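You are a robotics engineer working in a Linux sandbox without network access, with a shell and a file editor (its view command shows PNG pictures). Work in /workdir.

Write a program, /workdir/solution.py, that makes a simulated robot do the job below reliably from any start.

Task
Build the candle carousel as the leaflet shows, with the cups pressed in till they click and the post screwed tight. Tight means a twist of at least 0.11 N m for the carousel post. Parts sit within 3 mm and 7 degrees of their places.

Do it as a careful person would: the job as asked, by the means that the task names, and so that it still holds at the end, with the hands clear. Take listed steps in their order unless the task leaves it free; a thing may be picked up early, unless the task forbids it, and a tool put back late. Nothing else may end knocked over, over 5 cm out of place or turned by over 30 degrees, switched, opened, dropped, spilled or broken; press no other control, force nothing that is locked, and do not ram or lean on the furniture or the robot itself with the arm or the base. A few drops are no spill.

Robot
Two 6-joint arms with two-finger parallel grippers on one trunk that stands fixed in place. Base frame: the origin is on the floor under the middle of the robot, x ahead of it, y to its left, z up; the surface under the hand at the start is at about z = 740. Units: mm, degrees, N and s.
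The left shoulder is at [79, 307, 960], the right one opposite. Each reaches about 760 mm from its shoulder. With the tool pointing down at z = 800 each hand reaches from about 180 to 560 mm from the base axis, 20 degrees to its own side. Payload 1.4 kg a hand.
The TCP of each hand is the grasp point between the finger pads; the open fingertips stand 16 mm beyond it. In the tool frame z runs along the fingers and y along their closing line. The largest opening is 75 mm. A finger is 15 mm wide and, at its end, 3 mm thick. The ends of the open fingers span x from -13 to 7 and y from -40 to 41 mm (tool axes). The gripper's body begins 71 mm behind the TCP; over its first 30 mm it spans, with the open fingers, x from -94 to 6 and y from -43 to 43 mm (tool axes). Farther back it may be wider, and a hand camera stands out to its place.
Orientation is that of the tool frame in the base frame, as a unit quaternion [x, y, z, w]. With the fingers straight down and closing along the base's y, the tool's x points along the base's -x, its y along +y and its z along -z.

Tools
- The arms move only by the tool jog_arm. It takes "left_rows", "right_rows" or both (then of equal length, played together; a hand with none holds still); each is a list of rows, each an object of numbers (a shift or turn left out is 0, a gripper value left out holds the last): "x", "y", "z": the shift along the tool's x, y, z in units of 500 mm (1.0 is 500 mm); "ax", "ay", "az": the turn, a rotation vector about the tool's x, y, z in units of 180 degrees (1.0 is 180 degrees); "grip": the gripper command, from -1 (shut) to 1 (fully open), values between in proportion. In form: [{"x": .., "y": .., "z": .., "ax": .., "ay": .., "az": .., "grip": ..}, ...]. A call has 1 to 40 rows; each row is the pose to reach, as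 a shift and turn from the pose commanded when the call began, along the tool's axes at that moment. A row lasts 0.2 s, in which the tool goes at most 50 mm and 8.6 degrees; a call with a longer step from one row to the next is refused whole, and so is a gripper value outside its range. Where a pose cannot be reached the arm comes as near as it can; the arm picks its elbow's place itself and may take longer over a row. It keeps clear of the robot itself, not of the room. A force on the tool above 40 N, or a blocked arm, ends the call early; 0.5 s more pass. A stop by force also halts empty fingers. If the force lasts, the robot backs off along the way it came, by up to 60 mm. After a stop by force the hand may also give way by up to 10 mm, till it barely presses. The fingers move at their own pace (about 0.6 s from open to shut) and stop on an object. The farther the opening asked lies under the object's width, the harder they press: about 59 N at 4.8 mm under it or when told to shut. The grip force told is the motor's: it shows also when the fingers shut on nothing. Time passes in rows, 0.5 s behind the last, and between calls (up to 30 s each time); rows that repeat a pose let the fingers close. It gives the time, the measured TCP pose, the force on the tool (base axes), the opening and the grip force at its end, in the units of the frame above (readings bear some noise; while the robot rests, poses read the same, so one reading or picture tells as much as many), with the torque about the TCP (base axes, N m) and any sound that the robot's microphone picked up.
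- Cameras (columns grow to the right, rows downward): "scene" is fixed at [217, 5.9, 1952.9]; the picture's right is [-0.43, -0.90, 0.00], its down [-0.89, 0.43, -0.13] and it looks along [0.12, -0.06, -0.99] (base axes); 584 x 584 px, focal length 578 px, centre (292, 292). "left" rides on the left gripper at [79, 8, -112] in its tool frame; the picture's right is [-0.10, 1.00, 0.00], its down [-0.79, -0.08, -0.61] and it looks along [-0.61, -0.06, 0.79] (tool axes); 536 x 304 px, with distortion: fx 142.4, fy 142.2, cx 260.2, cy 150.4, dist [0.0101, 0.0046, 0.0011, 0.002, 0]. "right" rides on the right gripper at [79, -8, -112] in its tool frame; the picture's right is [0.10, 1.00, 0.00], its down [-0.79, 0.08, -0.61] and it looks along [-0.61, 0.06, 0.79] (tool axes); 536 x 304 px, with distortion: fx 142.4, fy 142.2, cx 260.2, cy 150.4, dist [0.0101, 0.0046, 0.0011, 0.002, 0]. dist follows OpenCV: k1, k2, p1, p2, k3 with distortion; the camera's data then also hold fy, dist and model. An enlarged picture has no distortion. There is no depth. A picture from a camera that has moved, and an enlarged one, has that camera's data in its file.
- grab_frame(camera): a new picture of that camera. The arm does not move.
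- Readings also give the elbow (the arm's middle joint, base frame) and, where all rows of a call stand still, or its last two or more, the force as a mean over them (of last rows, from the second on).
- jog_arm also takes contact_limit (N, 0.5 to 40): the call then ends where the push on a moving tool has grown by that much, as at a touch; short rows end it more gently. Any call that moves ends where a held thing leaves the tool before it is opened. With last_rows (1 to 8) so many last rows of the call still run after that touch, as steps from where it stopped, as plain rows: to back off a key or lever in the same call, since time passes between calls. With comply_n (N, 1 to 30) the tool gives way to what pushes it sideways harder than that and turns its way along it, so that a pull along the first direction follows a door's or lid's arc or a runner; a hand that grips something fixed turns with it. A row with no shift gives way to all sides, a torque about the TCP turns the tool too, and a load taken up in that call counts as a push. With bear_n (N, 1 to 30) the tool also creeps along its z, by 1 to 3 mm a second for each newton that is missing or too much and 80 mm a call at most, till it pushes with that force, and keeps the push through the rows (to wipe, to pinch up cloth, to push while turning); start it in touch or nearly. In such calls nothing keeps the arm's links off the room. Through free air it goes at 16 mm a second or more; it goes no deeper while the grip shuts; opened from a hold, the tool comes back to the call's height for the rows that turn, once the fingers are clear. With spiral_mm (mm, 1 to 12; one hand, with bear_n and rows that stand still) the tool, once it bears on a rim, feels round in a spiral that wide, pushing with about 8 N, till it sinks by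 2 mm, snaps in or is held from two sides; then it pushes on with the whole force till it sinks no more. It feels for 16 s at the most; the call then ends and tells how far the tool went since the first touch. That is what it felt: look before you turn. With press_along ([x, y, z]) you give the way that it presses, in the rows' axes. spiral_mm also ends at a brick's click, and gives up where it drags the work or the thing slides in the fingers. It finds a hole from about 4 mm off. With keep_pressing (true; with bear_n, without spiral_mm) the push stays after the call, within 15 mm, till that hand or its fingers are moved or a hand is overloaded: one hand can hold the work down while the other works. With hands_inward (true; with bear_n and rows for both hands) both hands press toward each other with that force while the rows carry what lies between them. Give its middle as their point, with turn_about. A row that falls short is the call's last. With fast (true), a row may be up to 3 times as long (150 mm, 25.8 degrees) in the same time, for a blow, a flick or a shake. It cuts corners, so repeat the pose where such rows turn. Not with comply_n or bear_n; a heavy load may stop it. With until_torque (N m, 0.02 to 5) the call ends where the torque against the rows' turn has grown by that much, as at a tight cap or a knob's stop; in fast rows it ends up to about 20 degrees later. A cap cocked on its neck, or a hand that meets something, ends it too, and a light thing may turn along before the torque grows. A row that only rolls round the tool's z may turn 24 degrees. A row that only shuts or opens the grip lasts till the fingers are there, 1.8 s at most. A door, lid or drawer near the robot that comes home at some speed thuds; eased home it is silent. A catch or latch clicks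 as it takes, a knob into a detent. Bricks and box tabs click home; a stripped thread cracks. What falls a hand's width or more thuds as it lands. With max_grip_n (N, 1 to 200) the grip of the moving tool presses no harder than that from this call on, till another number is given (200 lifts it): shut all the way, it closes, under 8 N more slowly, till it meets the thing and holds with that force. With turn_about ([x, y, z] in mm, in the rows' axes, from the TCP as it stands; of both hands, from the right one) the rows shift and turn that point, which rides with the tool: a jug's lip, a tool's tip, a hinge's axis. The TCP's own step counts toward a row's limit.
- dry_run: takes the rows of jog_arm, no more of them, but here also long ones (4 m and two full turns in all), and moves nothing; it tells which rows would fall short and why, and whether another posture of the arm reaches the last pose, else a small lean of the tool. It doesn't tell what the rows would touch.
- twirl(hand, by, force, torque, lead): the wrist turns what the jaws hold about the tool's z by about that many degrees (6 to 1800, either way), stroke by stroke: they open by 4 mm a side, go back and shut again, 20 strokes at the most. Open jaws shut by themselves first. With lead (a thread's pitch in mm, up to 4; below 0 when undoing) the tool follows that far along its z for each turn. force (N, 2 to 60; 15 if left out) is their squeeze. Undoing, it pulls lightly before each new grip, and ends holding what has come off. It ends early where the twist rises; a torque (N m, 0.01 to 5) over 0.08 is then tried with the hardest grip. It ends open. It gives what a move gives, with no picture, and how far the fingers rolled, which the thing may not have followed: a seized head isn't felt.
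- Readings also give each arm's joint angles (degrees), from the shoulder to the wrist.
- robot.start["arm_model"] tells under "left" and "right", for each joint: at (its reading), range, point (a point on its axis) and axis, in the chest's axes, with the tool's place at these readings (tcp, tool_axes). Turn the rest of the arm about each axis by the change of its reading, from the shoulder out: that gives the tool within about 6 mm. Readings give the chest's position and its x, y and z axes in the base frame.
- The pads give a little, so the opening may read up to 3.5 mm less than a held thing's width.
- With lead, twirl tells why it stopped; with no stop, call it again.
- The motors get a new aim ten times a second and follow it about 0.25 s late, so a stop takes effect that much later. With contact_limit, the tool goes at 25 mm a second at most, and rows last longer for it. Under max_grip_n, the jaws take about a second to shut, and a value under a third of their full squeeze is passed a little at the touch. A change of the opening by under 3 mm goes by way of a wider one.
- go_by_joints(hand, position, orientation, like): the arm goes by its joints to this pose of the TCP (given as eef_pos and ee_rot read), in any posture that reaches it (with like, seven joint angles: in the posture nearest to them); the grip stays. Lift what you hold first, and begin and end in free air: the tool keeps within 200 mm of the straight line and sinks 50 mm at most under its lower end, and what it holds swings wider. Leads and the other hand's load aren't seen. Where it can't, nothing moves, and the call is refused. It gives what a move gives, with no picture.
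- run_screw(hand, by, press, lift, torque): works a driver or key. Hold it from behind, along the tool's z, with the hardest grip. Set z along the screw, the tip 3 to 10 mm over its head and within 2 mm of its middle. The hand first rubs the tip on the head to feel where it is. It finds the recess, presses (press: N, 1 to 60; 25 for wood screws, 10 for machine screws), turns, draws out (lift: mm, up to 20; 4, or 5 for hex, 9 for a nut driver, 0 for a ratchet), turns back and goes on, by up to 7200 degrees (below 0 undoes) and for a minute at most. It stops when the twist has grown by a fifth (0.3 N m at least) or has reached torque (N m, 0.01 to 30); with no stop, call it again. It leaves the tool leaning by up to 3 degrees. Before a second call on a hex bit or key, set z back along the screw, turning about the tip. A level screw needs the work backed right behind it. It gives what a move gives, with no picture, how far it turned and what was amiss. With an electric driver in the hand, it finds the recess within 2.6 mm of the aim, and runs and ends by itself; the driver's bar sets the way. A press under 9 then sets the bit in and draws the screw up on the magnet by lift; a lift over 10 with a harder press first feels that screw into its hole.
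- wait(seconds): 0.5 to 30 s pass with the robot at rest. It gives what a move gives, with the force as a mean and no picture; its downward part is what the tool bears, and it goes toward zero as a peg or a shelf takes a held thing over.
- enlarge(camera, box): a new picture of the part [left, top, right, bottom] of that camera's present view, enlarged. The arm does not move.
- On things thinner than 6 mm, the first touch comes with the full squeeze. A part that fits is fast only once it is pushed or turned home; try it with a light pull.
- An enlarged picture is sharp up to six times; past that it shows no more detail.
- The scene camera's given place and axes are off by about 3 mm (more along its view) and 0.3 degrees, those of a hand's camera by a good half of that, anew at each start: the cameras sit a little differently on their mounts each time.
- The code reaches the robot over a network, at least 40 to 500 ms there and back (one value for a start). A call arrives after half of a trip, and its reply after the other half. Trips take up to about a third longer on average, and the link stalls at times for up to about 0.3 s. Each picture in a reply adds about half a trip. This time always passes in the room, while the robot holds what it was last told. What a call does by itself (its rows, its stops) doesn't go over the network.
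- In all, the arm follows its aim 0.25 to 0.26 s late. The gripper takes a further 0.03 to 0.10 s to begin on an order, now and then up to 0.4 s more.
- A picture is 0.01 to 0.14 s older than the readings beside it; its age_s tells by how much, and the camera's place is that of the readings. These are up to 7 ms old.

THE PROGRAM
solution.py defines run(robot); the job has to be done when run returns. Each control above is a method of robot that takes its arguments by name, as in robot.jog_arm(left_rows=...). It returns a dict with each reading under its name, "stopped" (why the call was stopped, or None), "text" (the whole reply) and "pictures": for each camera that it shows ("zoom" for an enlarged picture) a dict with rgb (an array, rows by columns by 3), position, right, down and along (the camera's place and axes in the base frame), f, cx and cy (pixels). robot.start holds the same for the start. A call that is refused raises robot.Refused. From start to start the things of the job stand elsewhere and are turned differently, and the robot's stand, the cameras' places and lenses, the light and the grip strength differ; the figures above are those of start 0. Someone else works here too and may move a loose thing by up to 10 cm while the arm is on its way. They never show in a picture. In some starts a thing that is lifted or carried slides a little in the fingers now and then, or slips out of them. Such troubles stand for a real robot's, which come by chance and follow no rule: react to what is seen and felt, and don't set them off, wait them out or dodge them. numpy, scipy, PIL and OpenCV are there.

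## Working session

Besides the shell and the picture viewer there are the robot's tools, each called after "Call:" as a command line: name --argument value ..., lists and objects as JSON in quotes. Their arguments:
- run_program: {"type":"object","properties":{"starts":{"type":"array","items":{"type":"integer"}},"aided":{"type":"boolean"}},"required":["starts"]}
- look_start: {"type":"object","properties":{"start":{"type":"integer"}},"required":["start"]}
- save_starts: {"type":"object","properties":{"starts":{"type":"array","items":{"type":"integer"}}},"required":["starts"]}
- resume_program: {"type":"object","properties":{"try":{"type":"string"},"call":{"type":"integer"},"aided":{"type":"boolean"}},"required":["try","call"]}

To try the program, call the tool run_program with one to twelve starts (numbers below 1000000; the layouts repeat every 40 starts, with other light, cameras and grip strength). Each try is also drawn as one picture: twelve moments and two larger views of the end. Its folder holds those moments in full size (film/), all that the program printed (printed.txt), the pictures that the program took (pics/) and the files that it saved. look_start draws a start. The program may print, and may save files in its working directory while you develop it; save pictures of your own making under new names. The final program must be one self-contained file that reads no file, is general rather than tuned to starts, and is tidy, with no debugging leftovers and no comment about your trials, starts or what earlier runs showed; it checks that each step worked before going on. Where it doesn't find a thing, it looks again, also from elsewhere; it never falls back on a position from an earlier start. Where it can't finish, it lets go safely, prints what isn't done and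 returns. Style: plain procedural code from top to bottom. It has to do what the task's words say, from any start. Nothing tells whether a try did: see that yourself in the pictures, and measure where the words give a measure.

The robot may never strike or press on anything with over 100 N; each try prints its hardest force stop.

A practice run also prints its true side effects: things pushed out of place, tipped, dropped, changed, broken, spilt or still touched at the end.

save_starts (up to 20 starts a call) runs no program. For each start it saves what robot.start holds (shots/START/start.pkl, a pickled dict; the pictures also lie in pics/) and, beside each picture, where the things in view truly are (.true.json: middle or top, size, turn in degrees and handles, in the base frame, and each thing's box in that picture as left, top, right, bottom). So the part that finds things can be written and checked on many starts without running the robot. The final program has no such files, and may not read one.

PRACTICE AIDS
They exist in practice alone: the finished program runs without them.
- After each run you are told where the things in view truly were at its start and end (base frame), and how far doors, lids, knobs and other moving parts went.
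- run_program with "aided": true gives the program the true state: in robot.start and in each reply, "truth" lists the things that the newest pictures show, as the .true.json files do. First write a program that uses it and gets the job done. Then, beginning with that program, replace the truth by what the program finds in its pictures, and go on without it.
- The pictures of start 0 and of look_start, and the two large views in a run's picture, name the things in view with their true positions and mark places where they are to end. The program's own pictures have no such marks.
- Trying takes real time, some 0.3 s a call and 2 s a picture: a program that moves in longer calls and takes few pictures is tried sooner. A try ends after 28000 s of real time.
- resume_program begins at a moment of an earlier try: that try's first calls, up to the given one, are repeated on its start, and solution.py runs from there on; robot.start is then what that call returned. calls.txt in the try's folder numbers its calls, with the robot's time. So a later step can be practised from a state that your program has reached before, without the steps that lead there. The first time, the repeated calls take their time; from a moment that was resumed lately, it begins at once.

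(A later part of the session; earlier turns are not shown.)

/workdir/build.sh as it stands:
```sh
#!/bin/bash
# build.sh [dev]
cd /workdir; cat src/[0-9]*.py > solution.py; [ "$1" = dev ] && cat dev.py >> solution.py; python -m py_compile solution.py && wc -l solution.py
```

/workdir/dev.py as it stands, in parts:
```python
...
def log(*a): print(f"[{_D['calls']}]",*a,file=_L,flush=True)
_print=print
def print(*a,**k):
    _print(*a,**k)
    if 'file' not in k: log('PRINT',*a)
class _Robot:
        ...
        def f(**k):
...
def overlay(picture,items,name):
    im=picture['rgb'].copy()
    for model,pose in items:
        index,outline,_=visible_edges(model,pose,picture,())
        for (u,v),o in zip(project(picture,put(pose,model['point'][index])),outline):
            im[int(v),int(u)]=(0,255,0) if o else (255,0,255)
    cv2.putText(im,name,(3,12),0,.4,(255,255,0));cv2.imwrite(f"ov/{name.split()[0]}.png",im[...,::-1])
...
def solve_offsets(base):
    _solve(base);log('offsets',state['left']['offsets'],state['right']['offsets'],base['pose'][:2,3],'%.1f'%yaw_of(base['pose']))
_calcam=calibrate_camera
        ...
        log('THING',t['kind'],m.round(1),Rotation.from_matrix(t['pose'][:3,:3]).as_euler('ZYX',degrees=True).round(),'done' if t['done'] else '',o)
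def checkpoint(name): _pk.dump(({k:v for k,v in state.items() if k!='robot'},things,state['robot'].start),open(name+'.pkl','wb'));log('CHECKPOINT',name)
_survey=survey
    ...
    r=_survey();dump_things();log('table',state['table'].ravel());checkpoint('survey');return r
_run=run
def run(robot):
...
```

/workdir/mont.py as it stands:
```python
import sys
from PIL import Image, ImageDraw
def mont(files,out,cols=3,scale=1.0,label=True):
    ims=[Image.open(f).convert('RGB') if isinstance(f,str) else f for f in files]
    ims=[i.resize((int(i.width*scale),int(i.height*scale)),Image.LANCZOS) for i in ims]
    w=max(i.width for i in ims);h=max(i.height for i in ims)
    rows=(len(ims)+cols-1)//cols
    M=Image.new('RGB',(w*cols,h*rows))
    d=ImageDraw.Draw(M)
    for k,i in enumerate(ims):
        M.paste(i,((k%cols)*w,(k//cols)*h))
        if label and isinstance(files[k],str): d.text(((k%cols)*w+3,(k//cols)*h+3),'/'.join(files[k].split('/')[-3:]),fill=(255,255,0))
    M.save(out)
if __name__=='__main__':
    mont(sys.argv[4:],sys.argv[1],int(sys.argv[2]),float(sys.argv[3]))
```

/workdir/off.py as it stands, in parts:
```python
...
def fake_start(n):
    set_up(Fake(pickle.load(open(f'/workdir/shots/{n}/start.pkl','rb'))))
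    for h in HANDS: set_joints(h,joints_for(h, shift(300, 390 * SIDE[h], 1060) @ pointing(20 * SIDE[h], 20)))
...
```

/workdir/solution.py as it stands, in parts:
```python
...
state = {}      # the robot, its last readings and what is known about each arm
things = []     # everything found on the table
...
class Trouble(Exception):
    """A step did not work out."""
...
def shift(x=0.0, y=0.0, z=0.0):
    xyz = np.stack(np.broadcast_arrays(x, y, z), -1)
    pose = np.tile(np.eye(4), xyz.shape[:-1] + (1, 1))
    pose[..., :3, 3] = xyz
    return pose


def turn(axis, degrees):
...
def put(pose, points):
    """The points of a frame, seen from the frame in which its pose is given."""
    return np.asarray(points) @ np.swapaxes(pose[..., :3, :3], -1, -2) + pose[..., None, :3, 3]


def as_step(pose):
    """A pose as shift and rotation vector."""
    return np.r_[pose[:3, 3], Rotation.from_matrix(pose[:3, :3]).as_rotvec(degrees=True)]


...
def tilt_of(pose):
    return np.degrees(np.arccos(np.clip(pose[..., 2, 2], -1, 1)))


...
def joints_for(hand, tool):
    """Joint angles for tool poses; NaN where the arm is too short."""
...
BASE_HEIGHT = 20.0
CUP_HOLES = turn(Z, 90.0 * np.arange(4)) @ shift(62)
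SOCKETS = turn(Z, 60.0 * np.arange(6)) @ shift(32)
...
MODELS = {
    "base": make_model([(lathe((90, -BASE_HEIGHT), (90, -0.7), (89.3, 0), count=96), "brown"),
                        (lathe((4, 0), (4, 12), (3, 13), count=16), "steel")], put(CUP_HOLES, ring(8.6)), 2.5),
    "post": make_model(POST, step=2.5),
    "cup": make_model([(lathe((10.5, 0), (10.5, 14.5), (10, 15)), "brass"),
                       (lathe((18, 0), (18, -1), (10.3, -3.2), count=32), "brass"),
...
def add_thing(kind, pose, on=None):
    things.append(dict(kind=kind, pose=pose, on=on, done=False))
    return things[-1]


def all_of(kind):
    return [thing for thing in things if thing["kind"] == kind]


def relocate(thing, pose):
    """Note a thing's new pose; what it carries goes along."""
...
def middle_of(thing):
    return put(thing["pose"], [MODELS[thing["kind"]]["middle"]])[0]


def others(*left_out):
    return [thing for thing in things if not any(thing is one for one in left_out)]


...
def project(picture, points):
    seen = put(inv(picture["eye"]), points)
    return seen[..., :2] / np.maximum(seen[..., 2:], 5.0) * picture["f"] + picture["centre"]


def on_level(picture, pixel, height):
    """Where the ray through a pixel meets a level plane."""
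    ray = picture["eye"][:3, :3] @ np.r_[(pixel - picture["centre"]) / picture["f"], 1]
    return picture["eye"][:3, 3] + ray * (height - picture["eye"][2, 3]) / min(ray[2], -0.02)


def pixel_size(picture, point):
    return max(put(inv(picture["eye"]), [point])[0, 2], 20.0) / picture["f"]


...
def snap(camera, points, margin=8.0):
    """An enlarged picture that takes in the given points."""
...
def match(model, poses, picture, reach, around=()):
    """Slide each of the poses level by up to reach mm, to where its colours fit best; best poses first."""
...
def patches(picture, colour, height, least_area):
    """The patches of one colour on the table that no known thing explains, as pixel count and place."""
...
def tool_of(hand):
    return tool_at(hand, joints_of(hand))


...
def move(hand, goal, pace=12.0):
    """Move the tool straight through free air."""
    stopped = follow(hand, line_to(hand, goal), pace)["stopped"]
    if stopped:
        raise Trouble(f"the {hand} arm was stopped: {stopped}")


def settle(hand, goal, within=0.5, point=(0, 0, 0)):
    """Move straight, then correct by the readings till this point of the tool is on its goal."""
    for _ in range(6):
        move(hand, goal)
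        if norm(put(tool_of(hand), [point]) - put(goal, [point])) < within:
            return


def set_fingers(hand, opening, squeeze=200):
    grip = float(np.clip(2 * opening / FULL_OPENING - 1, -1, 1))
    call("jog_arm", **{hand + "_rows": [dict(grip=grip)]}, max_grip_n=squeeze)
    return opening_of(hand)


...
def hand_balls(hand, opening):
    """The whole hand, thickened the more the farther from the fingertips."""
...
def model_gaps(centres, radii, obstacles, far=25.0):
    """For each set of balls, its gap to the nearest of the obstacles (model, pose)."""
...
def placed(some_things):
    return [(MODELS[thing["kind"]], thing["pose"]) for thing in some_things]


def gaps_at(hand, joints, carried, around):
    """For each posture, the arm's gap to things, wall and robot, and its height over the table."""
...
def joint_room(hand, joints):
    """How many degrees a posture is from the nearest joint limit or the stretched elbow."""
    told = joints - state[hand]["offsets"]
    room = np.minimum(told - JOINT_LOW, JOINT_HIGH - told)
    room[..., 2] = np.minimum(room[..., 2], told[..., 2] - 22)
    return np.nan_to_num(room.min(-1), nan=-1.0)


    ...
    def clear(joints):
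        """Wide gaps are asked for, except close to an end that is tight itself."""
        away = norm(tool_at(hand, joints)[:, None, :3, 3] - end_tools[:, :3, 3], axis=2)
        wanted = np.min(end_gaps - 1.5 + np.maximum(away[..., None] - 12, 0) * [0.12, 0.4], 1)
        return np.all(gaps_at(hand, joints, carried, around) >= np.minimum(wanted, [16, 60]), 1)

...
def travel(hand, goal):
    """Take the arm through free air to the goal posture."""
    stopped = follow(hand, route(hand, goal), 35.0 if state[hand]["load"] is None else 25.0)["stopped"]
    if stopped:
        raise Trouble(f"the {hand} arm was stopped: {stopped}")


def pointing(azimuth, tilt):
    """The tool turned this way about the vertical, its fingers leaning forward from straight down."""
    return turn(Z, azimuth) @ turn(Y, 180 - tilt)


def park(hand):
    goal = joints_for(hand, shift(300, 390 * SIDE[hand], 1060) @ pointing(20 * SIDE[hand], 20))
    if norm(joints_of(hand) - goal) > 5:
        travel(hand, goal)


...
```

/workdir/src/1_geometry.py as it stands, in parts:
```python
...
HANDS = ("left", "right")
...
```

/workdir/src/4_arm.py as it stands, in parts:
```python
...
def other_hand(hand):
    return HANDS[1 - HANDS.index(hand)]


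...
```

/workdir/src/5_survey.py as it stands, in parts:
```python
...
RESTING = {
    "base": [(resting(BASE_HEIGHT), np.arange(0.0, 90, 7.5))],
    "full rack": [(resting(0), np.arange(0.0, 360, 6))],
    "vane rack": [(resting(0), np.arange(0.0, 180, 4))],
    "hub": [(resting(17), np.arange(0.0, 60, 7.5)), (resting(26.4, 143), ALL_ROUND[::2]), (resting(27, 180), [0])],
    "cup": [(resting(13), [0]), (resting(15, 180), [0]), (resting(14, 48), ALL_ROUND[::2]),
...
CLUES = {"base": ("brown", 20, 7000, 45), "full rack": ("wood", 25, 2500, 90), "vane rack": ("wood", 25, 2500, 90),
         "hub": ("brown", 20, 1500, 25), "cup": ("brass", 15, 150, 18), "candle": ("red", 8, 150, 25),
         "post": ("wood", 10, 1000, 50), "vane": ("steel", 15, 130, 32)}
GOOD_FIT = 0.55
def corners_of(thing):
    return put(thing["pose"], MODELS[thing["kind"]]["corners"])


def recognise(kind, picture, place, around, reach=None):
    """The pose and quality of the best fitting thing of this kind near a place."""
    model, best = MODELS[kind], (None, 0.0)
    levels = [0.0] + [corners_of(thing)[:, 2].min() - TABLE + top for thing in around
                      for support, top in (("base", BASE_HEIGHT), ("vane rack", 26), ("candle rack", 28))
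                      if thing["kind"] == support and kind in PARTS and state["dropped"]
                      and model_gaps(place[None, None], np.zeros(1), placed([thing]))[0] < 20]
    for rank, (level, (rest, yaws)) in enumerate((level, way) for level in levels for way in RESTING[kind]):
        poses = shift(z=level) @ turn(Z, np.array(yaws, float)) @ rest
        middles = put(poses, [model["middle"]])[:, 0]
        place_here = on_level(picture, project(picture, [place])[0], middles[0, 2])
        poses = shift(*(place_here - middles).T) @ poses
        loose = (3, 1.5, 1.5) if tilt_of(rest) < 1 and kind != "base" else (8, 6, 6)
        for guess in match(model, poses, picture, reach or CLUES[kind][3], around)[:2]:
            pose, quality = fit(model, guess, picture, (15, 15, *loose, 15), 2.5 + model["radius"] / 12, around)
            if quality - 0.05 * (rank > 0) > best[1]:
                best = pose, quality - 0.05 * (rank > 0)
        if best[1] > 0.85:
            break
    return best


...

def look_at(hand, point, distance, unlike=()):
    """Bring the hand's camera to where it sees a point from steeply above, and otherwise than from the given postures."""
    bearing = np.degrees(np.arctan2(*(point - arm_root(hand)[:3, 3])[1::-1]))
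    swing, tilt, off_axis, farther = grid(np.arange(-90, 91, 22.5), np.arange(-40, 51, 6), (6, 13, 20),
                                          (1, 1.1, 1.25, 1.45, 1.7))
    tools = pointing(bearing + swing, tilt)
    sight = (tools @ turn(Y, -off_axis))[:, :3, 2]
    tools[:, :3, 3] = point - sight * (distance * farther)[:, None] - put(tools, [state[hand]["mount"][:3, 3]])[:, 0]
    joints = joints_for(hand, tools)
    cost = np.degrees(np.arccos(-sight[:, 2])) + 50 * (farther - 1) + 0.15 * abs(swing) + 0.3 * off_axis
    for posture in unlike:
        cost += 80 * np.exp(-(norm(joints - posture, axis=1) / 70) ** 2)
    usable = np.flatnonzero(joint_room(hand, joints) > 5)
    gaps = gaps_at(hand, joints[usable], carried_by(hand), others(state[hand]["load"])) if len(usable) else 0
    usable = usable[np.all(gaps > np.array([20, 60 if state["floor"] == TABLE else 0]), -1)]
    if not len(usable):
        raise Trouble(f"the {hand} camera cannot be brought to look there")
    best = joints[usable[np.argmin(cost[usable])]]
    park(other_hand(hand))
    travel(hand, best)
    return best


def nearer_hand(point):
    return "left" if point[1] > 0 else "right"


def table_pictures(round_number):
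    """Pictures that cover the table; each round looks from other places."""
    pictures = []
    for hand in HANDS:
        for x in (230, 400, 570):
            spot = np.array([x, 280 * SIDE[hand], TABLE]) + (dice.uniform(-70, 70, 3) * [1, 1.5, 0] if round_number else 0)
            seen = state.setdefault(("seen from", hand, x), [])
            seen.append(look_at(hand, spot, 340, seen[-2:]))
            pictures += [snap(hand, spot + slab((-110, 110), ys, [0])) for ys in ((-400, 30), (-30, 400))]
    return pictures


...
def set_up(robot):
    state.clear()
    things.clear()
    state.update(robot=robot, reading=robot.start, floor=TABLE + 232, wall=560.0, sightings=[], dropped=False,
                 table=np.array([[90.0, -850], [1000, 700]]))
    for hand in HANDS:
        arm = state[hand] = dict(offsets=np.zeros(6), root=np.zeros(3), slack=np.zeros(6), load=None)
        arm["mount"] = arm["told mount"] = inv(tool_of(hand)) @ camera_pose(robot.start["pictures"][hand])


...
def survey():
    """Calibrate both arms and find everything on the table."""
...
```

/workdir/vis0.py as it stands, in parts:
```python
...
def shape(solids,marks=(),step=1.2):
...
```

```bash
cd /workdir && python - <<'E'
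s='src/5_survey.py'
t=open(s).read()
i=t.index('def recognise');j=t.index('def look_at')
t=t[:i]+'''def resting_ways(kind, place, around):
    """How a thing of this kind may lie at a place: only vanes and what has fallen lie in more than one way."""
    if kind not in state["fallen"] and kind != "vane":
        return RESTING[kind][:1]
    levels = [0.0] + [height for support, height in (("base", BASE_HEIGHT), ("vane rack", 26), ("candle rack", 28))
                      if kind in state["fallen"] and model_gaps(place[None, None], np.zeros(1), placed(
                          [thing for thing in around if thing["kind"] == support]))[0] < 20]
    return [(shift(z=level) @ rest, yaws) for level in levels for rest, yaws in RESTING[kind]]


def recognise(kind, picture, place, around, reach=None):
    """The pose and quality of the best fitting thing of this kind near a place."""
    model, best = MODELS[kind], (None, 0.0)
    for rank, (rest, yaws) in enumerate(resting_ways(kind, place, around)):
        turns = turn(Z, np.array(yaws, float))
        middles = put(turns @ rest, [model["middle"]])[:, 0]
        poses = shift(*(on_level(picture, project(picture, [place])[0], middles[0, 2]) - middles).T) @ turns @ rest
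        loose = (3, 1.5, 1.5) if tilt_of(rest) < 1 and kind != "base" else (8, 6, 6)
        spread, search = (15, 15, *loose, 15), 2.5 + model["radius"] / 12
        for guess in match(model, poses, picture, reach or CLUES[kind][3], around)[:2]:
            pose, quality = fit(model, guess, picture, spread, search, around)
            if len(yaws) > 1 and len(model["holes"]) and tilt_of(pose) < 15:
                guess = (match(model, pose @ turns, picture, 2, around) + [pose])[0]
                pose, quality = fit(model, guess, picture, spread, search, around)
            if quality - 0.05 * (rank > 0) > best[1]:
                best = pose, quality - 0.05 * (rank > 0)
        if best[1] > 0.85:
            break
    return best


def collect(kind, count, pictures):
    """Add things of one kind that the pictures show, the best seen first, till there are this many."""
    colour, height, area, _ = CLUES[kind]
    clues = [(pixels, place, picture) for picture in pictures for pixels, place in patches(picture, colour, height, area)]
    found = []
    for _, place, picture in sorted(clues, key=lambda clue: -clue[0])[:40]:
        if all(norm(place - seen) > 22 or merit < 0.55 for merit, _, seen in found):
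            pose, quality = recognise(kind, picture, place, things)
            if quality > GOOD_FIT:
                found.append((quality - 0.25 * pixel_size(picture, place), pose, place))
    model = MODELS[kind]
    for _, pose, _ in sorted(found, key=lambda entry: -entry[0]):
        middle = put(pose, [model["middle"]])[0]
        apart = all(norm(middle - middle_of(thing)) > 0.6 * model["radius"] for thing in all_of(kind))
        if apart and len(all_of(kind)) < count:
            add_thing(kind, pose)
    return len(all_of(kind)) == count


'''+t[j:]
t=t.replace("sightings=[], dropped=False,","sightings=[], fallen=set(),")
t=t.replace("np.arange(-40, 51, 6), (6, 13, 20),","np.arange(-40, 51, 6), (10, 17, 24),").replace("+ 0.3 * off_axis","+ 0.2 * off_axis")
open(s,'w').write(t)
E
cat > src/6_x.py <<'E'


# ---------------------------------------------------------------- choosing grasps

PAD = np.array([(-6, 0, 16), (4.7, 0, 16), (6.3, 0, 14), (6.3, 0, -12), (-29, 0, -12), (-8, 0, 14)])


def pinches(frame, width, leans, floor, depth=9.5):
    """Grasps (tool pose, width) that close along a frame's y and lean from its -z, the fingertips above a floor."""
    tools = pointing(0, np.array(leans, float)) @ shift(1, 0, -depth)
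    rise = np.maximum(0, floor - put(tools, PAD)[..., 2].min(1))
    return [(tool, width) for tool in frame @ shift(z=rise) @ tools]


LEANS = np.arange(-40, 61, 10)
VANE_CORNER = shift(0, -2.5, 15) @ turn(X, 35)
GRASPS = {
    "post": pinches(shift(z=146), 20, np.arange(-40, 91, 10), -20),
    "cup": pinches(shift(z=8), 21, np.arange(-40, 91, 10), -6.5),
    "candle": pinches(shift(z=48), 13, np.arange(-40, 91, 10), -20),
    "hub": pinches(shift(z=15), 22, np.arange(-40, 91, 10), -12),
    "vane": pinches(VANE_CORNER @ turn(Z, 90), 16, np.arange(-20, 71, 7.5), -2.3, 11)
    + pinches(VANE_CORNER @ turn(Z, -90), 16, -np.arange(-20, 71, 7.5), -2.3, 11)
    + pinches(shift(-1, 0, 10), 12, np.arange(-30, 51, 10), -7)
    + pinches(shift(-1, 0, 10) @ turn(Z, 180), 12, np.arange(-30, 51, 10), -7),
}
# What each part goes on, its seats there, how deep it goes in, and how high above the seat the hand waits.
PARTS = {
    "post": dict(support="base", seats=[np.eye(4)], depth=13, hover=45),
    "cup": dict(support="base", seats=CUP_HOLES @ shift(z=3.2), depth=9.8, hover=35),
    "candle": dict(support="cup", seats=[shift(z=2)], depth=13, hover=45),
    "hub": dict(support="post", seats=[shift(z=179)], depth=31, hover=55),
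    "vane": dict(support="hub", seats=SOCKETS, depth=12, hover=35),
}
FINGER_ROOM = 12.0       # how much wider than the part the fingers open


def spins_of(kind, step=15):
    return turn(Z, np.arange(0.0, 1 if kind == "vane" else 360, step))


def rate(hand, tools, width, hover, around):
    """The cost of coming straight down to each of these tool poses; infinite where it cannot be done."""
    joints = joints_for(hand, shift(z=np.array([0, 0.45, 1]) * hover)[:, None] @ tools)
    room = joint_room(hand, joints).min(0)
    usable = np.flatnonzero((room > 3) & (tools[:, 2, 2] < -0.3))
    cost = np.full(len(tools), np.inf)
    if len(usable):
        balls = hand_balls(hand, width + FINGER_ROOM)
        gap, height = gaps_at(hand, joints[:, usable].reshape(-1, 6), balls, around).reshape(3, -1, 2).min(0).T
        sight = tools[usable, :3, :3] @ (state[hand]["mount"][:3, 3] - [0, 0, 10])
        slant = np.degrees(np.arccos(sight[:, 2] / norm(sight, axis=1)))
        price = (np.maximum(14 - room[usable], 0) ** 2 / 4 + 3 * np.maximum(8 - gap, 0) + np.maximum(slant - 40, 0) ** 2 / 40
                 + (180 - tilt_of(tools[usable])) ** 2 / 150 + abs(joints[0, usable, 4:] - [90, 0]).sum(1) / 30)
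        cost[usable] = np.where((gap > 0.5) & (height > 0.5), price, np.inf)
    return cost


def rate_grasps(hand, kind, grasps, poses, around):
    """For each pose of a part and each grasp, the least cost and the tool pose that gives it."""
    costs, best_tools = [], []
    for grasp, width in grasps:
        tools = np.array(poses)[:, None] @ spins_of(kind) @ grasp
        cost = rate(hand, tools.reshape(-1, 4, 4), width, PARTS[kind]["hover"], around).reshape(tools.shape[:2])
        costs.append(cost.min(1))
        best_tools.append(tools[np.arange(len(tools)), cost.argmin(1)])
    return np.stack(costs, 1), np.stack(best_tools, 1)


def free_seats(kind):
    """The supports and seats that still wait for a part of this kind."""
    supports = [thing for thing in all_of(PARTS[kind]["support"]) if thing["done"]]
    return [(support, seat) for support in supports for seat in PARTS[kind]["seats"]
            if all(norm((thing["pose"] - support["pose"] @ seat)[:3, 3]) > 12 for thing in all_of(kind) if thing["done"])]


# ---------------------------------------------------------------- taking a part

def measure(thing, picture, spread, reach=3.0):
    """Correct a thing's pose by a picture; tells whether it shows where it is expected."""
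    pose, quality = fit(MODELS[thing["kind"]], thing["pose"], picture, spread, reach, others(thing))
    if quality > GOOD_FIT:
        relocate(thing, pose)
    return quality > GOOD_FIT


def measure_load(hand, picture):
    """Find how the part sits between the fingers; it may have slid along them or turned about their closing line."""
    arm = state[hand]
    part, tool = arm["load"], picture["tool"]
    model, axes = MODELS[part["kind"]], tool @ shift(z=10)
    pose, quality = fit(model, tool @ arm["in hand"], picture, (1.5, 0.6, 1.5, 1, 2, 1.5), 3, axes=axes)
    if quality > GOOD_FIT:
        arm["in hand"] = inv(tool) @ pose
    relocate(part, tool @ arm["in hand"])
    return quality > GOOD_FIT


def approach(hand, part, grasp, width):
    """Bring the open fingers round a part, correcting by the camera on the way down."""
    hover = PARTS[part["kind"]]["hover"]
    park(other_hand(hand))
    set_fingers(hand, width + FINGER_ROOM)
    travel(hand, joints_for(hand, shift(z=hover) @ part["pose"] @ grasp))
    for height in (hover, 14, 0):
        tool = part["pose"] @ grasp
        settle(hand, shift(z=height) @ tool, 0.7 if height == 0 else 3)
        if height:
            if not measure(part, snap(hand, corners_of(part)), (4, 4, 1.5, 0.7, 0.7, 2), 5):
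                raise Trouble(f"the {part['kind']} is not where it was seen")


def pick(hand, part, grasp, width):
    approach(hand, part, grasp, width)
    opening = set_fingers(hand, 0)
    if not width - 4.5 < opening < width + 2:
        set_fingers(hand, width + FINGER_ROOM)
        move(hand, shift(z=PARTS[part["kind"]]["hover"]) @ tool_of(hand))
        raise Trouble(f"the fingers missed the {part['kind']}")
    part["on"] = None
    state[hand].update({"load": part, "in hand": inv(grasp), "width": width})
    move(hand, shift(z=PARTS[part["kind"]]["hover"]) @ tool_of(hand))


def corners_held(hand):
    return put(tool_of(hand) @ state[hand]["in hand"], MODELS[state[hand]["load"]["kind"]]["corners"])


def line_up(hand, support, seat, height, within):
    """Hold the part this high above its seat, correcting by what the camera shows of both."""
    arm = state[hand]
    for _ in range(5):
        if not measure_load(hand, snap(hand, corners_held(hand))):
            raise Trouble(f"the {arm['load']['kind']} does not show between the fingers")
        if not measure(support, snap(hand, corners_of(support)), (4, 4, 2, 1, 1, 2), 5):
            raise Trouble(f"the {support['kind']} is not where it was seen")
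        goal = support["pose"] @ shift(z=height) @ seat
        error = as_step(inv(goal) @ arm["load"]["pose"])
        if norm(error[:2]) < within and abs(error[2]) < 3 * within and norm(error[3:]) < 2 * within:
            return
        settle(hand, goal @ inv(arm["in hand"]), 0.4, arm["in hand"][:3, 3])


def let_go(hand):
    arm = state[hand]
    part, arm["load"] = arm["load"], None
    set_fingers(hand, arm["width"] + FINGER_ROOM)
    move(hand, shift(z=PARTS[part["kind"]]["hover"]) @ tool_of(hand))


def run(robot):
    set_up(robot)
    print(survey())
    all_of("base")[0]["done"] = True
E
python - <<'E'
s=open('/workdir/dev.py').read()
s=s.replace("log('offsets',state['left']['offsets'],state['right']['offsets'],","log('offsets',state['left']['offsets'],state['left']['root'].round(1),state['right']['offsets'],state['right']['root'].round(1),")
s=s.replace("""open(name+'.pkl','wb'));log('CHECKPOINT',name)""","""open(f"cp{_D['calls']}.pkl",'wb'));log('CHECKPOINT',name)""")
s=s[:s.index('_run=run')]+'''_fit=fit
def fit(model,guess,picture,*a,**k):
    pose,q=_fit(model,guess,picture,*a,**k)
    import sys
    who=sys._getframe(1).f_code.co_name
    if who not in('recognise','<genexpr>'):
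        _D['n']+=1;kind=[n for n,m in MODELS.items() if m is model];kind=kind[0].replace(' ','') if kind else '?'
        d=as_step(inv(guess)@pose);log('fit',who,kind,'pic',picture['id'],'q %.2f'%q,'at',pose[:3,3].round(1),Rotation.from_matrix(pose[:3,:3]).as_euler('ZYX',degrees=True).round(1),'d',(pose-guess)[:3,3],'rot %.1f'%norm(d[3:]))
        overlay(picture,[(model,pose)],f"{picture['id']:04d}_{_D['n']}_{kind} {q:.2f}")
    return pose,q
def resume(robot,f):
    s,t,start=_pk.load(open(f,'rb'));state.clear();state.update(s,robot=robot,reading=robot.start if 'left_eef_pos' in robot.start else s['reading']);things[:]=t;robot.start=start
    _D['calls']=int(f.split('cp')[-1][:-4])
def rd(hand,tag=''):
    r=state['reading'];log('READ',tag,tool_of(hand)[:3,3],'F',r[hand+'_contact_force'],'T',r[hand+'_torque'],'w',r[hand+'_grip_width'],r[hand+'_grasp_force'])
_run=run
def run(robot):
    robot=_Robot(robot)
    try: globals().get('experiment',_run)(robot)
    except Exception: log(_tb.format_exc());_print(_tb.format_exc()[-600:])
    log('END real %.0f s cpu %.0f s'%(_tm.time()-_D['t0'],_tm.process_time()))
'''
open('/workdir/dev.py','w').write(s)
open('/workdir/build.sh','w').write('''#!/bin/bash
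# build.sh [dev [experiment.py]]
cd /workdir; cat src/[0-9]*.py > solution.py; [ "$1" = dev ] && cat dev.py $2 >> solution.py; python -m py_compile solution.py && wc -l solution.py
''')
E
./build.sh dev; python -c "
from off import *
fake_start(4);print(len(GRASPS['vane']))"
```

```text
1277 solution.py
44
```

Call:
run_program --starts '[4,8,17]' --aided true

```text
start 4: the program ran to its end; ended at 126 s after 63 calls; force stops 0; side effects: none; picture: runs/011_start4/film.png
truly, at the start (base frame, mm): carousel base middle [407.0, -97.0, 756.0], turned -149.0 degrees; small red candle middle [443.0, 262.0, 788.0], turned -102.0 degrees; small red candle middle [435.0, 223.0, 788.0], turned -102.0 degrees; small red candle middle [427.0, 184.0, 788.0], turned -102.0 degrees; small red candle middle [419.0, 145.0, 788.0], turned -102.0 degrees; rotor hub middle [258.0, -343.0, 762.0], turned -159.0 degrees; rotor vane middle [290.0, -470.0, 750.0], turned -137.0 degrees; rotor vane middle [203.0, -10.0, 750.0], turned 106.0 degrees; rotor vane middle [479.0, -313.0, 750.0], turned 160.0 degrees; rotor vane middle [377.0, -630.0, 750.0], turned -94.0 degrees; rotor vane middle [481.0, -424.0, 750.0], turned 77.0 degrees; rotor vane middle [404.0, -541.0, 770.0], turned -3.0 degrees; candle cup middle [275.0, 188.0, 754.0], turned 147.0 degrees; candle cup middle [523.0, 263.0, 754.0], turned -32.0 degrees; candle cup middle [432.0, 396.0, 754.0], turned -126.0 degrees; candle cup middle [242.0, -214.0, 754.0], turned 119.0 degrees
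truly, at the end (base frame, mm): carousel base middle [407.0, -97.0, 756.0], turned -149.0 degrees; small red candle middle [443.0, 262.0, 788.0], turned -102.0 degrees; small red candle middle [435.0, 223.0, 788.0], turned -102.0 degrees; small red candle middle [427.0, 184.0, 788.0], turned -102.0 degrees; small red candle middle [419.0, 145.0, 788.0], turned -102.0 degrees; rotor hub middle [258.0, -343.0, 762.0], turned -159.0 degrees; rotor vane middle [290.0, -470.0, 750.0], turned -137.0 degrees; rotor vane middle [203.0, -10.0, 750.0], turned 106.0 degrees; rotor vane middle [479.0, -313.0, 750.0], turned 160.0 degrees; rotor vane middle [377.0, -630.0, 750.0], turned -94.0 degrees; rotor vane middle [481.0, -424.0, 750.0], turned 77.0 degrees; rotor vane middle [404.0, -541.0, 770.0], turned -3.0 degrees; candle cup middle [275.0, 188.0, 754.0], turned 147.0 degrees; candle cup middle [523.0, 263.0, 754.0], turned -32.0 degrees; candle cup middle [432.0, 396.0, 754.0], turned -126.0 degrees; candle cup middle [242.0, -214.0, 754.0], turned 119.0 degrees
True

start 8: the program ran to its end; ended at 145 s after 65 calls; force stops 0; side effects: none; picture: runs/011_start8/film.png
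truly, at the start (base frame, mm): carousel base middle [448.0, -1.0, 756.0], turned -89.0 degrees; small red candle middle [488.0, 333.0, 788.0], turned -92.0 degrees; small red candle middle [486.0, 293.0, 788.0], turned -92.0 degrees; small red candle middle [484.0, 253.0, 788.0], turned -92.0 degrees; small red candle middle [482.0, 213.0, 788.0], turned -92.0 degrees; rotor hub middle [269.0, -196.0, 762.0], turned 163.0 degrees; rotor vane middle [352.0, -408.0, 750.0], turned -64.0 degrees; rotor vane middle [440.0, -196.0, 763.0], turned -160.0 degrees; rotor vane middle [563.0, -145.0, 750.0], turned -43.0 degrees; rotor vane middle [539.0, -334.0, 750.0], turned -127.0 degrees; rotor vane middle [551.0, -410.0, 750.0], turned -4.0 degrees; rotor vane middle [280.0, -77.0, 750.0], turned 67.0 degrees; candle cup middle [388.0, 279.0, 754.0], turned -83.0 degrees; candle cup middle [376.0, 140.0, 754.0], turned 111.0 degrees; candle cup middle [429.0, 482.0, 754.0], turned 28.0 degrees; candle cup middle [576.0, 258.0, 754.0], turned 88.0 degrees
truly, at the end (base frame, mm): carousel base middle [448.0, -1.0, 756.0], turned -89.0 degrees; small red candle middle [488.0, 333.0, 788.0], turned -92.0 degrees; small red candle middle [484.0, 253.0, 788.0], turned -92.0 degrees; small red candle middle [482.0, 213.0, 788.0], turned -92.0 degrees; rotor hub middle [269.0, -196.0, 762.0], turned 163.0 degrees; rotor vane middle [352.0, -408.0, 750.0], turned -64.0 degrees; rotor vane middle [440.0, -196.0, 763.0], turned -160.0 degrees; rotor vane middle [563.0, -145.0, 750.0], turned -43.0 degrees; rotor vane middle [539.0, -334.0, 750.0], turned -127.0 degrees; rotor vane middle [551.0, -410.0, 750.0], turned -4.0 degrees; rotor vane middle [280.0, -77.0, 750.0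], turned 67.0 degrees; candle cup middle [388.0, 279.0, 754.0], turned -83.0 degrees; candle cup middle [376.0, 140.0, 754.0], turned 111.0 degrees; candle cup middle [429.0, 482.0, 754.0], turned 28.0 degrees; candle cup middle [576.0, 258.0, 754.0], turned 88.0 degrees; carousel post middle [480.0, 158.0, 845.0], turned -92.0 degrees
True

start 17: the program ran to its end; ended at 128 s after 62 calls; force stops 0; side effects: none; picture: runs/011_start17/film.png
truly, at the start (base frame, mm): carousel base middle [594.0, 56.0, 756.0], turned -83.0 degrees; small red candle middle [498.0, 402.0, 788.0], turned -114.0 degrees; small red candle middle [482.0, 365.0, 788.0], turned -114.0 degrees; small red candle middle [466.0, 329.0, 788.0], turned -114.0 degrees; small red candle middle [450.0, 292.0, 788.0], turned -114.0 degrees; rotor hub middle [394.0, -86.0, 762.0], turned 24.0 degrees; rotor vane middle [423.0, 67.0, 750.0], turned 144.0 degrees; rotor vane middle [529.0, -444.0, 750.0], turned 122.0 degrees; rotor vane middle [630.0, -108.0, 750.0], turned 75.0 degrees; rotor vane middle [648.0, -334.0, 750.0], turned -90.0 degrees; rotor vane middle [577.0, -251.0, 750.0], turned -113.0 degrees; rotor vane middle [421.0, -251.0, 750.0], turned -73.0 degrees; candle cup middle [317.0, 45.0, 754.0], turned -118.0 degrees; candle cup middle [637.0, 327.0, 754.0], turned 126.0 degrees; candle cup middle [691.0, 495.0, 754.0], turned 89.0 degrees; candle cup middle [329.0, 300.0, 754.0], turned -27.0 degrees
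truly, at the end (base frame, mm): carousel base middle [594.0, 56.0, 756.0], turned -83.0 degrees; small red candle middle [498.0, 402.0, 788.0], turned -114.0 degrees; small red candle middle [482.0, 365.0, 788.0], turned -114.0 degrees; small red candle middle [466.0, 329.0, 788.0], turned -114.0 degrees; small red candle middle [450.0, 292.0, 788.0], turned -114.0 degrees; rotor hub middle [394.0, -86.0, 762.0], turned 24.0 degrees; rotor vane middle [423.0, 67.0, 750.0], turned 144.0 degrees; rotor vane middle [529.0, -444.0, 750.0], turned 122.0 degrees; rotor vane middle [630.0, -108.0, 750.0], turned 75.0 degrees; rotor vane middle [648.0, -334.0, 750.0], turned -90.0 degrees; rotor vane middle [577.0, -251.0, 750.0], turned -113.0 degrees; rotor vane middle [421.0, -251.0, 750.0], turned -73.0 degrees; candle cup middle [317.0, 45.0, 754.0], turned -118.0 degrees; candle cup middle [637.0, 327.0, 754.0], turned 126.0 degrees; candle cup middle [691.0, 495.0, 754.0], turned 89.0 degrees; candle cup middle [329.0, 300.0, 754.0], turned -27.0 degrees
True
```

```bash
cd /workdir; for s in 4 8 17; do grep -E "THING|table|END|CHECK|STOP|TEXT" runs/011_start$s/dev.txt | cut -c1-130; grep offsets runs/011_start$s/dev.txt | tail -1; done; ls -l --time-style=full-iso runs/011_start*/dev.txt
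```

```text
[63] THING base [404.9 -95.2 756.5] [77.  0.  0.]  err [-2.08  1.78  0.5 ] true yaw -149.0 tilt 0
[63] THING leaflet [ 715.2 -164.3  872.5] [6. 0. 0.]  
[63] THING candle rack [414.8 180.1 750.5] [-102.    0.   -0.]  
[63] THING vane rack [ 374.6 -422.5  756.6] [88. -1.  0.]  
[63] THING hub [ 253.2 -341.1  760.3] [22. -0.  0.]  err [-4.76  1.95 -1.68] true yaw -159.0 tilt 0
[63] THING cup [420.2 401.5 753.3] [2. 0. 1.]  err [-11.81   5.47  -0.72] true yaw -126.0 tilt 0
[63] THING cup [509.2 269.9 755.3] [-0. -0.  0.]  err [-13.84   6.86   1.33] true yaw -32.0 tilt 0
[63] THING cup [ 234.  -213.8  758. ] [-5.  1.  1.]  err [-8.    0.21  3.98] true yaw 119.0 tilt 0
[63] THING cup [260.2 193.6 756.9] [-1.  1.  0.]  err [-14.81   5.6    2.9 ] true yaw 147.0 tilt 0
[63] THING vane [ 477.4 -422.1  749.6] [ 78.  -4. -74.]  err [-3.63  1.95 -0.37] true yaw 77.0 tilt 76
[63] THING vane [ 477.6 -313.5  750.9] [161.  -5. -76.]  err [-1.37 -0.46  0.93] true yaw 160.0 tilt 76
[63] THING vane [191.9 -13.2 755. ] [107.  -3. -75.]  err [-11.1   -3.24   5.04] true yaw 106.0 tilt 76
[63] THING vane [ 375.9 -622.8  748.4] [-92.  -3. -76.]  err [-1.08  7.21 -1.64] true yaw -94.0 tilt 76
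[63] THING vane [ 286.9 -465.9  749.6] [-135.   -2.  -76.]  err [-3.09  4.07 -0.35] true yaw -137.0 tilt 76
[63] THING vane [ 408.1 -541.6  758.5] [-0.  2. -1.]  err [  4.11  -0.59 -11.52] true yaw -3.0 tilt 3
[63] THING post [398.3  96.5 840.8] [-102.    0.   -0.]  
[63] THING candle [432.9 268.2 781.7] [-102.    0.   -0.]  err [-10.08   6.18  -6.28] true yaw -102.0 tilt 0
[63] THING candle [424.9 229.  781.6] [-102.    0.   -0.]  err [-10.06   5.99  -6.37] true yaw -102.0 tilt 0
[63] THING candle [416.9 189.8 781.5] [-102.    0.   -0.]  err [-10.05   5.8   -6.47] true yaw -102.0 tilt 0
[63] THING candle [409.  150.6 781.4] [-102.    0.   -0.]  err [-10.04   5.6   -6.56] true yaw -102.0 tilt 0
[63] table [ 120. -732.  904.  524.]
[63] CHECKPOINT survey
[63] END real 137 s cpu 17 s
[63] offsets [-1.06  0.45  0.5   2.96 -0.46  1.34] [ 5.   1.2 -1.1] [-0.16 -0.21 -0.29 -0.33 -0.87  0.67] [-5.  -1.2 -4.1] [404.92 -95.22] 77.5
[65] THING base [444.8  -6.2 756.5] [46.  0.  0.]  err [-3.23 -5.22  0.5 ] true yaw -89.0 tilt 0
[65] THING leaflet [772.   24.  872.5] [0. 0. 0.]  
[65] THING candle rack [478.1 245.1 749.8] [-93.   1.  -0.]  
[65] THING vane rack [ 426.3 -330.3  749.4] [88. -0. -0.]  
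[65] THING hub [ 260.8 -203.4  763.4] [103.   1.   2.]  err [-8.16 -7.37  1.38] true yaw 163.0 tilt 0
[65] THING cup [383.6 279.2 753.7] [-1.  0.  0.]  err [-4.44  0.22 -0.3 ] true yaw -83.0 tilt 0
[65] THING cup [368.7 133.5 751.4] [0. 0. 1.]  err [-7.31 -6.53 -2.61] true yaw 111.0 tilt 0
[65] THING cup [568.5 259.6 752.2] [-2.  1.  1.]  err [-7.49  1.59 -1.79] true yaw 88.0 tilt 0
[65] THING cup [422.2 480.5 752.9] [-0.  0.  0.]  err [-6.76 -1.5  -1.08] true yaw 28.0 tilt 0
[65] THING vane [272.1 -83.4 748.6] [ 67.  -4. -76.]  err [-7.94 -6.41 -1.44] true yaw 67.0 tilt 76
[65] THING vane [ 534.9 -341.8  749.3] [-127.   -4.  -76.]  err [-4.11 -7.81 -0.7 ] true yaw -127.0 tilt 76
[65] THING vane [ 546.6 -418.   749.8] [ -4.  -4. -75.]  err [-4.36 -8.   -0.18] true yaw -4.0 tilt 76
[65] THING vane [ 557.5 -152.4  748.6] [-43.  -4. -76.]  err [-5.5  -7.41 -1.37] true yaw -43.0 tilt 76
[65] THING vane [ 343.2 -415.3  747.2] [-64.  -4. -76.]  err [-8.78 -7.25 -2.79] true yaw -64.0 tilt 76
[65] THING vane [ 430.7 -203.9  762.1] [-160.   -1.  -35.]  err [-9.33 -7.94 -0.85] true yaw -160.0 tilt 35
[65] THING post [474.1 158.9 839.1] [-93.   1.  -0.]  
[65] THING candle [483.  334.5 782.1] [-93.   1.  -0.]  err [-4.95  1.52 -5.94] true yaw -92.0 tilt 0
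[65] THING candle [480.9 294.6 781.5] [-93.   1.  -0.]  err [-5.08  1.58 -6.51] true yaw -92.0 tilt 0
[65] THING candle [478.8 254.6 780.9] [-93.   1.  -0.]  err [-5.2   1.64 -7.08] true yaw -92.0 tilt 0
[65] THING candle [476.7 214.7 780.3] [-93.   1.  -0.]  err [-5.32  1.7  -7.65] true yaw -92.0 tilt 0
[65] table [ 156. -644.  952.  620.]
[65] CHECKPOINT survey
[65] END real 150 s cpu 16 s
[65] offsets [-0.08 -0.37  0.42 -0.03  0.52  5.27] [-3.4 -1.4 -3.9] [-0.66  0.26 -0.7   4.19  1.51 -1.01] [ 3.4  1.4 -6.2] [444.77  -6.22] 45.9
[62] THING base [591.4  59.1 756.5] [52.  0.  0.]  err [-2.61  3.05  0.5 ] true yaw -83.0 tilt 0
[62] THING leaflet [875.9  81.2 872.5] [2. 0. 0.]  
[62] THING candle rack [457.  323.7 750.5] [-114.   -0.   -0.]  
[62] THING vane rack [ 519.6 -254.5  748.7] [90.  0. -0.]  
[62] THING hub [388.9 -84.4 759.2] [24.  0.  0.]  err [-5.05  1.63 -2.8 ] true yaw 24.0 tilt 0
[62] THING cup [324.7 305.2 756.7] [4. 1. 0.]  err [-4.28  5.22  2.69] true yaw -27.0 tilt 0
[62] THING cup [310.6  44.8 752.3] [-4.  1.  0.]  err [-6.41 -0.16 -1.74] true yaw -118.0 tilt 0
[62] THING cup [631.6 333.3 755.3] [ 1. -0. -0.]  err [-5.39  6.33  1.31] true yaw 126.0 tilt 0
[62] THING cup [627.2 322.8 753.8] [2. 0. 1.]  err [-9.76 -4.22 -0.17] true yaw 126.0 tilt 0
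[62] THING vane [418.3  65.  749.4] [145.  -4. -76.]  err [-4.66 -1.98 -0.6 ] true yaw 144.0 tilt 76
[62] THING vane [ 416.7 -249.2  748. ] [-72.  -4. -76.]  err [-4.3   1.82 -2.03] true yaw -73.0 tilt 76
[62] THING vane [ 530.  -442.8  747. ] [123.  -4. -76.]  err [ 0.98  1.2  -3.02] true yaw 122.0 tilt 76
[62] THING vane [ 575.6 -249.   747.1] [-113.   -4.  -76.]  err [-1.42  1.99 -2.9 ] true yaw -113.0 tilt 76
[62] THING vane [ 627.  -100.9  745.8] [ 76.  -5. -77.]  err [-3.04  7.06 -4.21] true yaw 75.0 tilt 76
[62] THING vane [ 652.2 -331.   739.2] [-88.   1. -75.]  err [  4.25   3.   -10.83] true yaw -90.0 tilt 76
[62] THING post [423.4 246.5 841.7] [-114.   -0.   -0.]  
[62] THING candle [493.9 406.1 780.7] [-114.   -0.   -0.]  err [-4.07  4.08 -7.28] true yaw -114.0 tilt 0
[62] THING candle [477.7 369.5 781.1] [-114.   -0.   -0.]  err [-4.33  4.54 -6.93] true yaw -114.0 tilt 0
[62] THING candle [461.4 333.  781.4] [-114.   -0.   -0.]  err [-4.6   4.   -6.59] true yaw -114.0 tilt 0
[62] THING candle [445.1 296.5 781.8] [-114.   -0.   -0.]  err [-4.87  4.46 -6.25] true yaw -114.0 tilt 0
[62] table [ 170. -584. 1048.  672.]
[62] CHECKPOINT survey
[62] END real 146 s cpu 20 s
[62] offsets [ 0.16  0.27  0.05 -0.38  0.97 -0.99] [-4.2  3.3 -0.3] [-0.51  0.49 -0.08  1.58 -2.86 -3.07] [ 4.2 -3.3 -0.9] [591.39  59.05] 52.0
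-rw-r--r-- 1 agent agent 12177 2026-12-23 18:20:34.305425651 +0000 runs/011_start17/dev.txt
-rw-r--r-- 1 agent agent 10765 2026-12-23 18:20:25.882267054 +0000 runs/011_start4/dev.txt
-rw-r--r-- 1 agent agent 10676 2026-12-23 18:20:38.773329763 +0000 runs/011_start8/dev.txt
```

```bash
cd /workdir && sed -i 's/apart = all(norm(middle - middle_of(thing)) > 0.6 \* model\["radius"\] for thing in all_of(kind))/apart = all(norm(middle - middle_of(thing)) > 25 for thing in all_of(kind))/; s/spot + slab((-110, 110), ys, \[0\])/spot + slab((-110, 160), ys, [0])/' src/5_survey.py
cat > e1.py <<'E'
def direct(part,hands=HANDS):
    kind=part['kind'];best=None
    seats=free_seats(kind)
    for hand in hands:
        c1,t1=rate_grasps(hand,kind,GRASPS[kind],[part['pose']],others(part))
        c2,t2=rate_grasps(hand,kind,GRASPS[kind],[s['pose']@seat for s,seat in seats],others(part))
        log(hand,'pick',c1[0].round(),'place',c2.min(0).round())
        tot=c1+c2;i,j=np.unravel_index(tot.argmin(),tot.shape)
        if best is None or tot[i,j]<best[0]: best=(tot[i,j],hand,inv(part['pose'])@t1[0,j],GRASPS[kind][j][1])
    log('plan',best[0],best[1],tilt_of(part['pose']@best[2]))
    return best[1:]
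def best_seat(hand):
    arm=state[hand];part=arm['load'];kind=part['kind'];seats=free_seats(kind)
    c,t=rate_grasps(hand,kind,[(inv(arm['in hand']),arm['width'])],[s['pose']@seat for s,seat in seats],others(part))
    i=c.argmin();log('seat cost',c.ravel())
    return seats[i][0],inv(seats[i][0]['pose'])@t[i,0]@arm['in hand']
def close_look(thing):
    hand=nearer_hand(middle_of(thing))
    look_at(hand,middle_of(thing),150+MODELS[thing['kind']]['radius'])
    p=snap(hand,corners_of(thing),20)
    measure(thing,p,(10,10,3,1,1,4),10)
    return p
def experiment(robot):
    resume(robot,'/workdir/runs/011_start8/cp65.pkl')
    base=all_of('base')[0];base['done']=True
    post=all_of('post')[0]
    close_look(all_of('candle rack')[0])
    hand,grasp,width=direct(post)
    pick(hand,post,grasp,width);rd(hand)
    measure_load(hand,snap(hand,corners_held(hand)))
    support,seat=best_seat(hand)
    travel(hand,joints_for(hand,shift(z=45)@support['pose']@seat@inv(state[hand]['in hand'])))
    line_up(hand,support,seat,20,1.5);rd(hand)
    line_up(hand,support,seat,16,0.6);rd(hand)
    state['seat']=seat
    checkpoint('hover')
    o=other_hand(hand)
E
./build.sh dev e1.py
```

```text
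1314 solution.py
```

Call:
resume_program --try "011_start8" --call 65 --aided true

```text
start 8: the program ran to its end; ended at 166 s after 11 calls; force stops 0; side effects: carousel post is still touched; picture: runs/012_start8/film.png
truly, at the start (base frame, mm): carousel base middle [448.0, -1.0, 756.0], turned -89.0 degrees; small red candle middle [488.0, 333.0, 788.0], turned -92.0 degrees; small red candle middle [486.0, 293.0, 788.0], turned -92.0 degrees; small red candle middle [484.0, 253.0, 788.0], turned -92.0 degrees; small red candle middle [482.0, 213.0, 788.0], turned -92.0 degrees; rotor hub middle [269.0, -196.0, 762.0], turned 163.0 degrees; rotor vane middle [352.0, -408.0, 750.0], turned -64.0 degrees; rotor vane middle [440.0, -196.0, 763.0], turned -160.0 degrees; rotor vane middle [563.0, -145.0, 750.0], turned -43.0 degrees; rotor vane middle [539.0, -334.0, 750.0], turned -127.0 degrees; rotor vane middle [551.0, -410.0, 750.0], turned -4.0 degrees; rotor vane middle [280.0, -77.0, 750.0], turned 67.0 degrees; candle cup middle [388.0, 279.0, 754.0], turned -83.0 degrees; candle cup middle [376.0, 140.0, 754.0], turned 111.0 degrees; candle cup middle [429.0, 482.0, 754.0], turned 28.0 degrees; candle cup middle [576.0, 258.0, 754.0], turned 88.0 degrees
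truly, at the end (base frame, mm): carousel base middle [448.0, -1.0, 756.0], turned -89.0 degrees; small red candle middle [488.0, 333.0, 788.0], turned -92.0 degrees; small red candle middle [486.0, 293.0, 788.0], turned -92.0 degrees; small red candle middle [484.0, 253.0, 788.0], turned -92.0 degrees; small red candle middle [482.0, 213.0, 788.0], turned -92.0 degrees; rotor hub middle [269.0, -196.0, 762.0], turned 163.0 degrees; rotor vane middle [352.0, -408.0, 750.0], turned -64.0 degrees; rotor vane middle [440.0, -196.0, 763.0], turned -160.0 degrees; rotor vane middle [563.0, -145.0, 750.0], turned -43.0 degrees; rotor vane middle [539.0, -334.0, 750.0], turned -127.0 degrees; rotor vane middle [551.0, -410.0, 750.0], turned -4.0 degrees; rotor vane middle [280.0, -77.0, 750.0], turned 67.0 degrees; candle cup middle [388.0, 279.0, 754.0], turned -83.0 degrees; candle cup middle [376.0, 140.0, 754.0], turned 111.0 degrees; candle cup middle [429.0, 482.0, 754.0], turned 28.0 degrees; candle cup middle [576.0, 258.0, 754.0], turned 88.0 degrees
Traceback (most recent call last):
  File "solution.py", line 1275, in run
    try: globals().get('experiment',_run)(robot)
         ~~~~~~~~~~~~~~~~~~~~~~~~~~~~~~~~^^^^^^^
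  File "solution.py", line 1306, in experiment
    pick(hand,post,grasp,width);rd(hand)
    ~~~~^^^^^^^^^^^^^^^^^^^^^^^
  File "solution.py", line 1157, in pick
    approach(hand, part, grasp, width)
    ~~~~~~~~^^^^^^^^^^^^^^^^^^^^^^^^^^
  File "solution.py", line 1153, in approach
    raise Trouble(f"the {part['kind']} is not where it was seen")
<run_path>.Trouble: the post is not where it was seen
```

```bash
cd /workdir && head -12 runs/012_start8/dev.txt | cut -c1-220; python mont.py v/a.png 2 1.2 runs/012_start8/ov/*.png; tail -3 runs/012_start8/calls.txt
```

```text
[67] fit measure candlerack pic 67 q 0.90 at [483.  245.4 731.5] [-92.9   0.1   5.7] d [ 4.96  0.05 -4.31] rot 6.1
[67] left pick [ 15.   9.   6.   4.   2.   3.   9.  20.  40.  65.  96. 138.  inf  inf] place [ 15.  10.  13.  inf  inf  inf   7.  19.  37.  62.  93. 130.  inf  inf]
[67] right pick [ inf  inf  inf  inf  inf  inf  inf  inf  42.  65.  92. 128.  inf  inf] place [ 15.  10.   7.  16.  inf  inf   7.  20.  38.  63.  95. 132.  inf  inf]
[67] plan 15.593222880633112 left 160.82416786313752
[76] fit measure post pic 76 q 0.15 at [473.5 161.  739.1] [-92.6   0.5   4.9] d [-4.42  0.5  -0.13] rot 1.0
[76] Traceback (most recent call last):
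  File "solution.py", line 1275, in run
    try: globals().get('experiment',_run)(robot)
         ~~~~~~~~~~~~~~~~~~~~~~~~~~~~~~~~^^^^^^^
  File "solution.py", line 1306, in experiment
    pick(hand,post,grasp,width);rd(hand)
    ~~~~^^^^^^^^^^^^^^^^^^^^^^^
74 164.1 s jog_arm
75 165.5 s jog_arm
76 165.8 s enlarge
```

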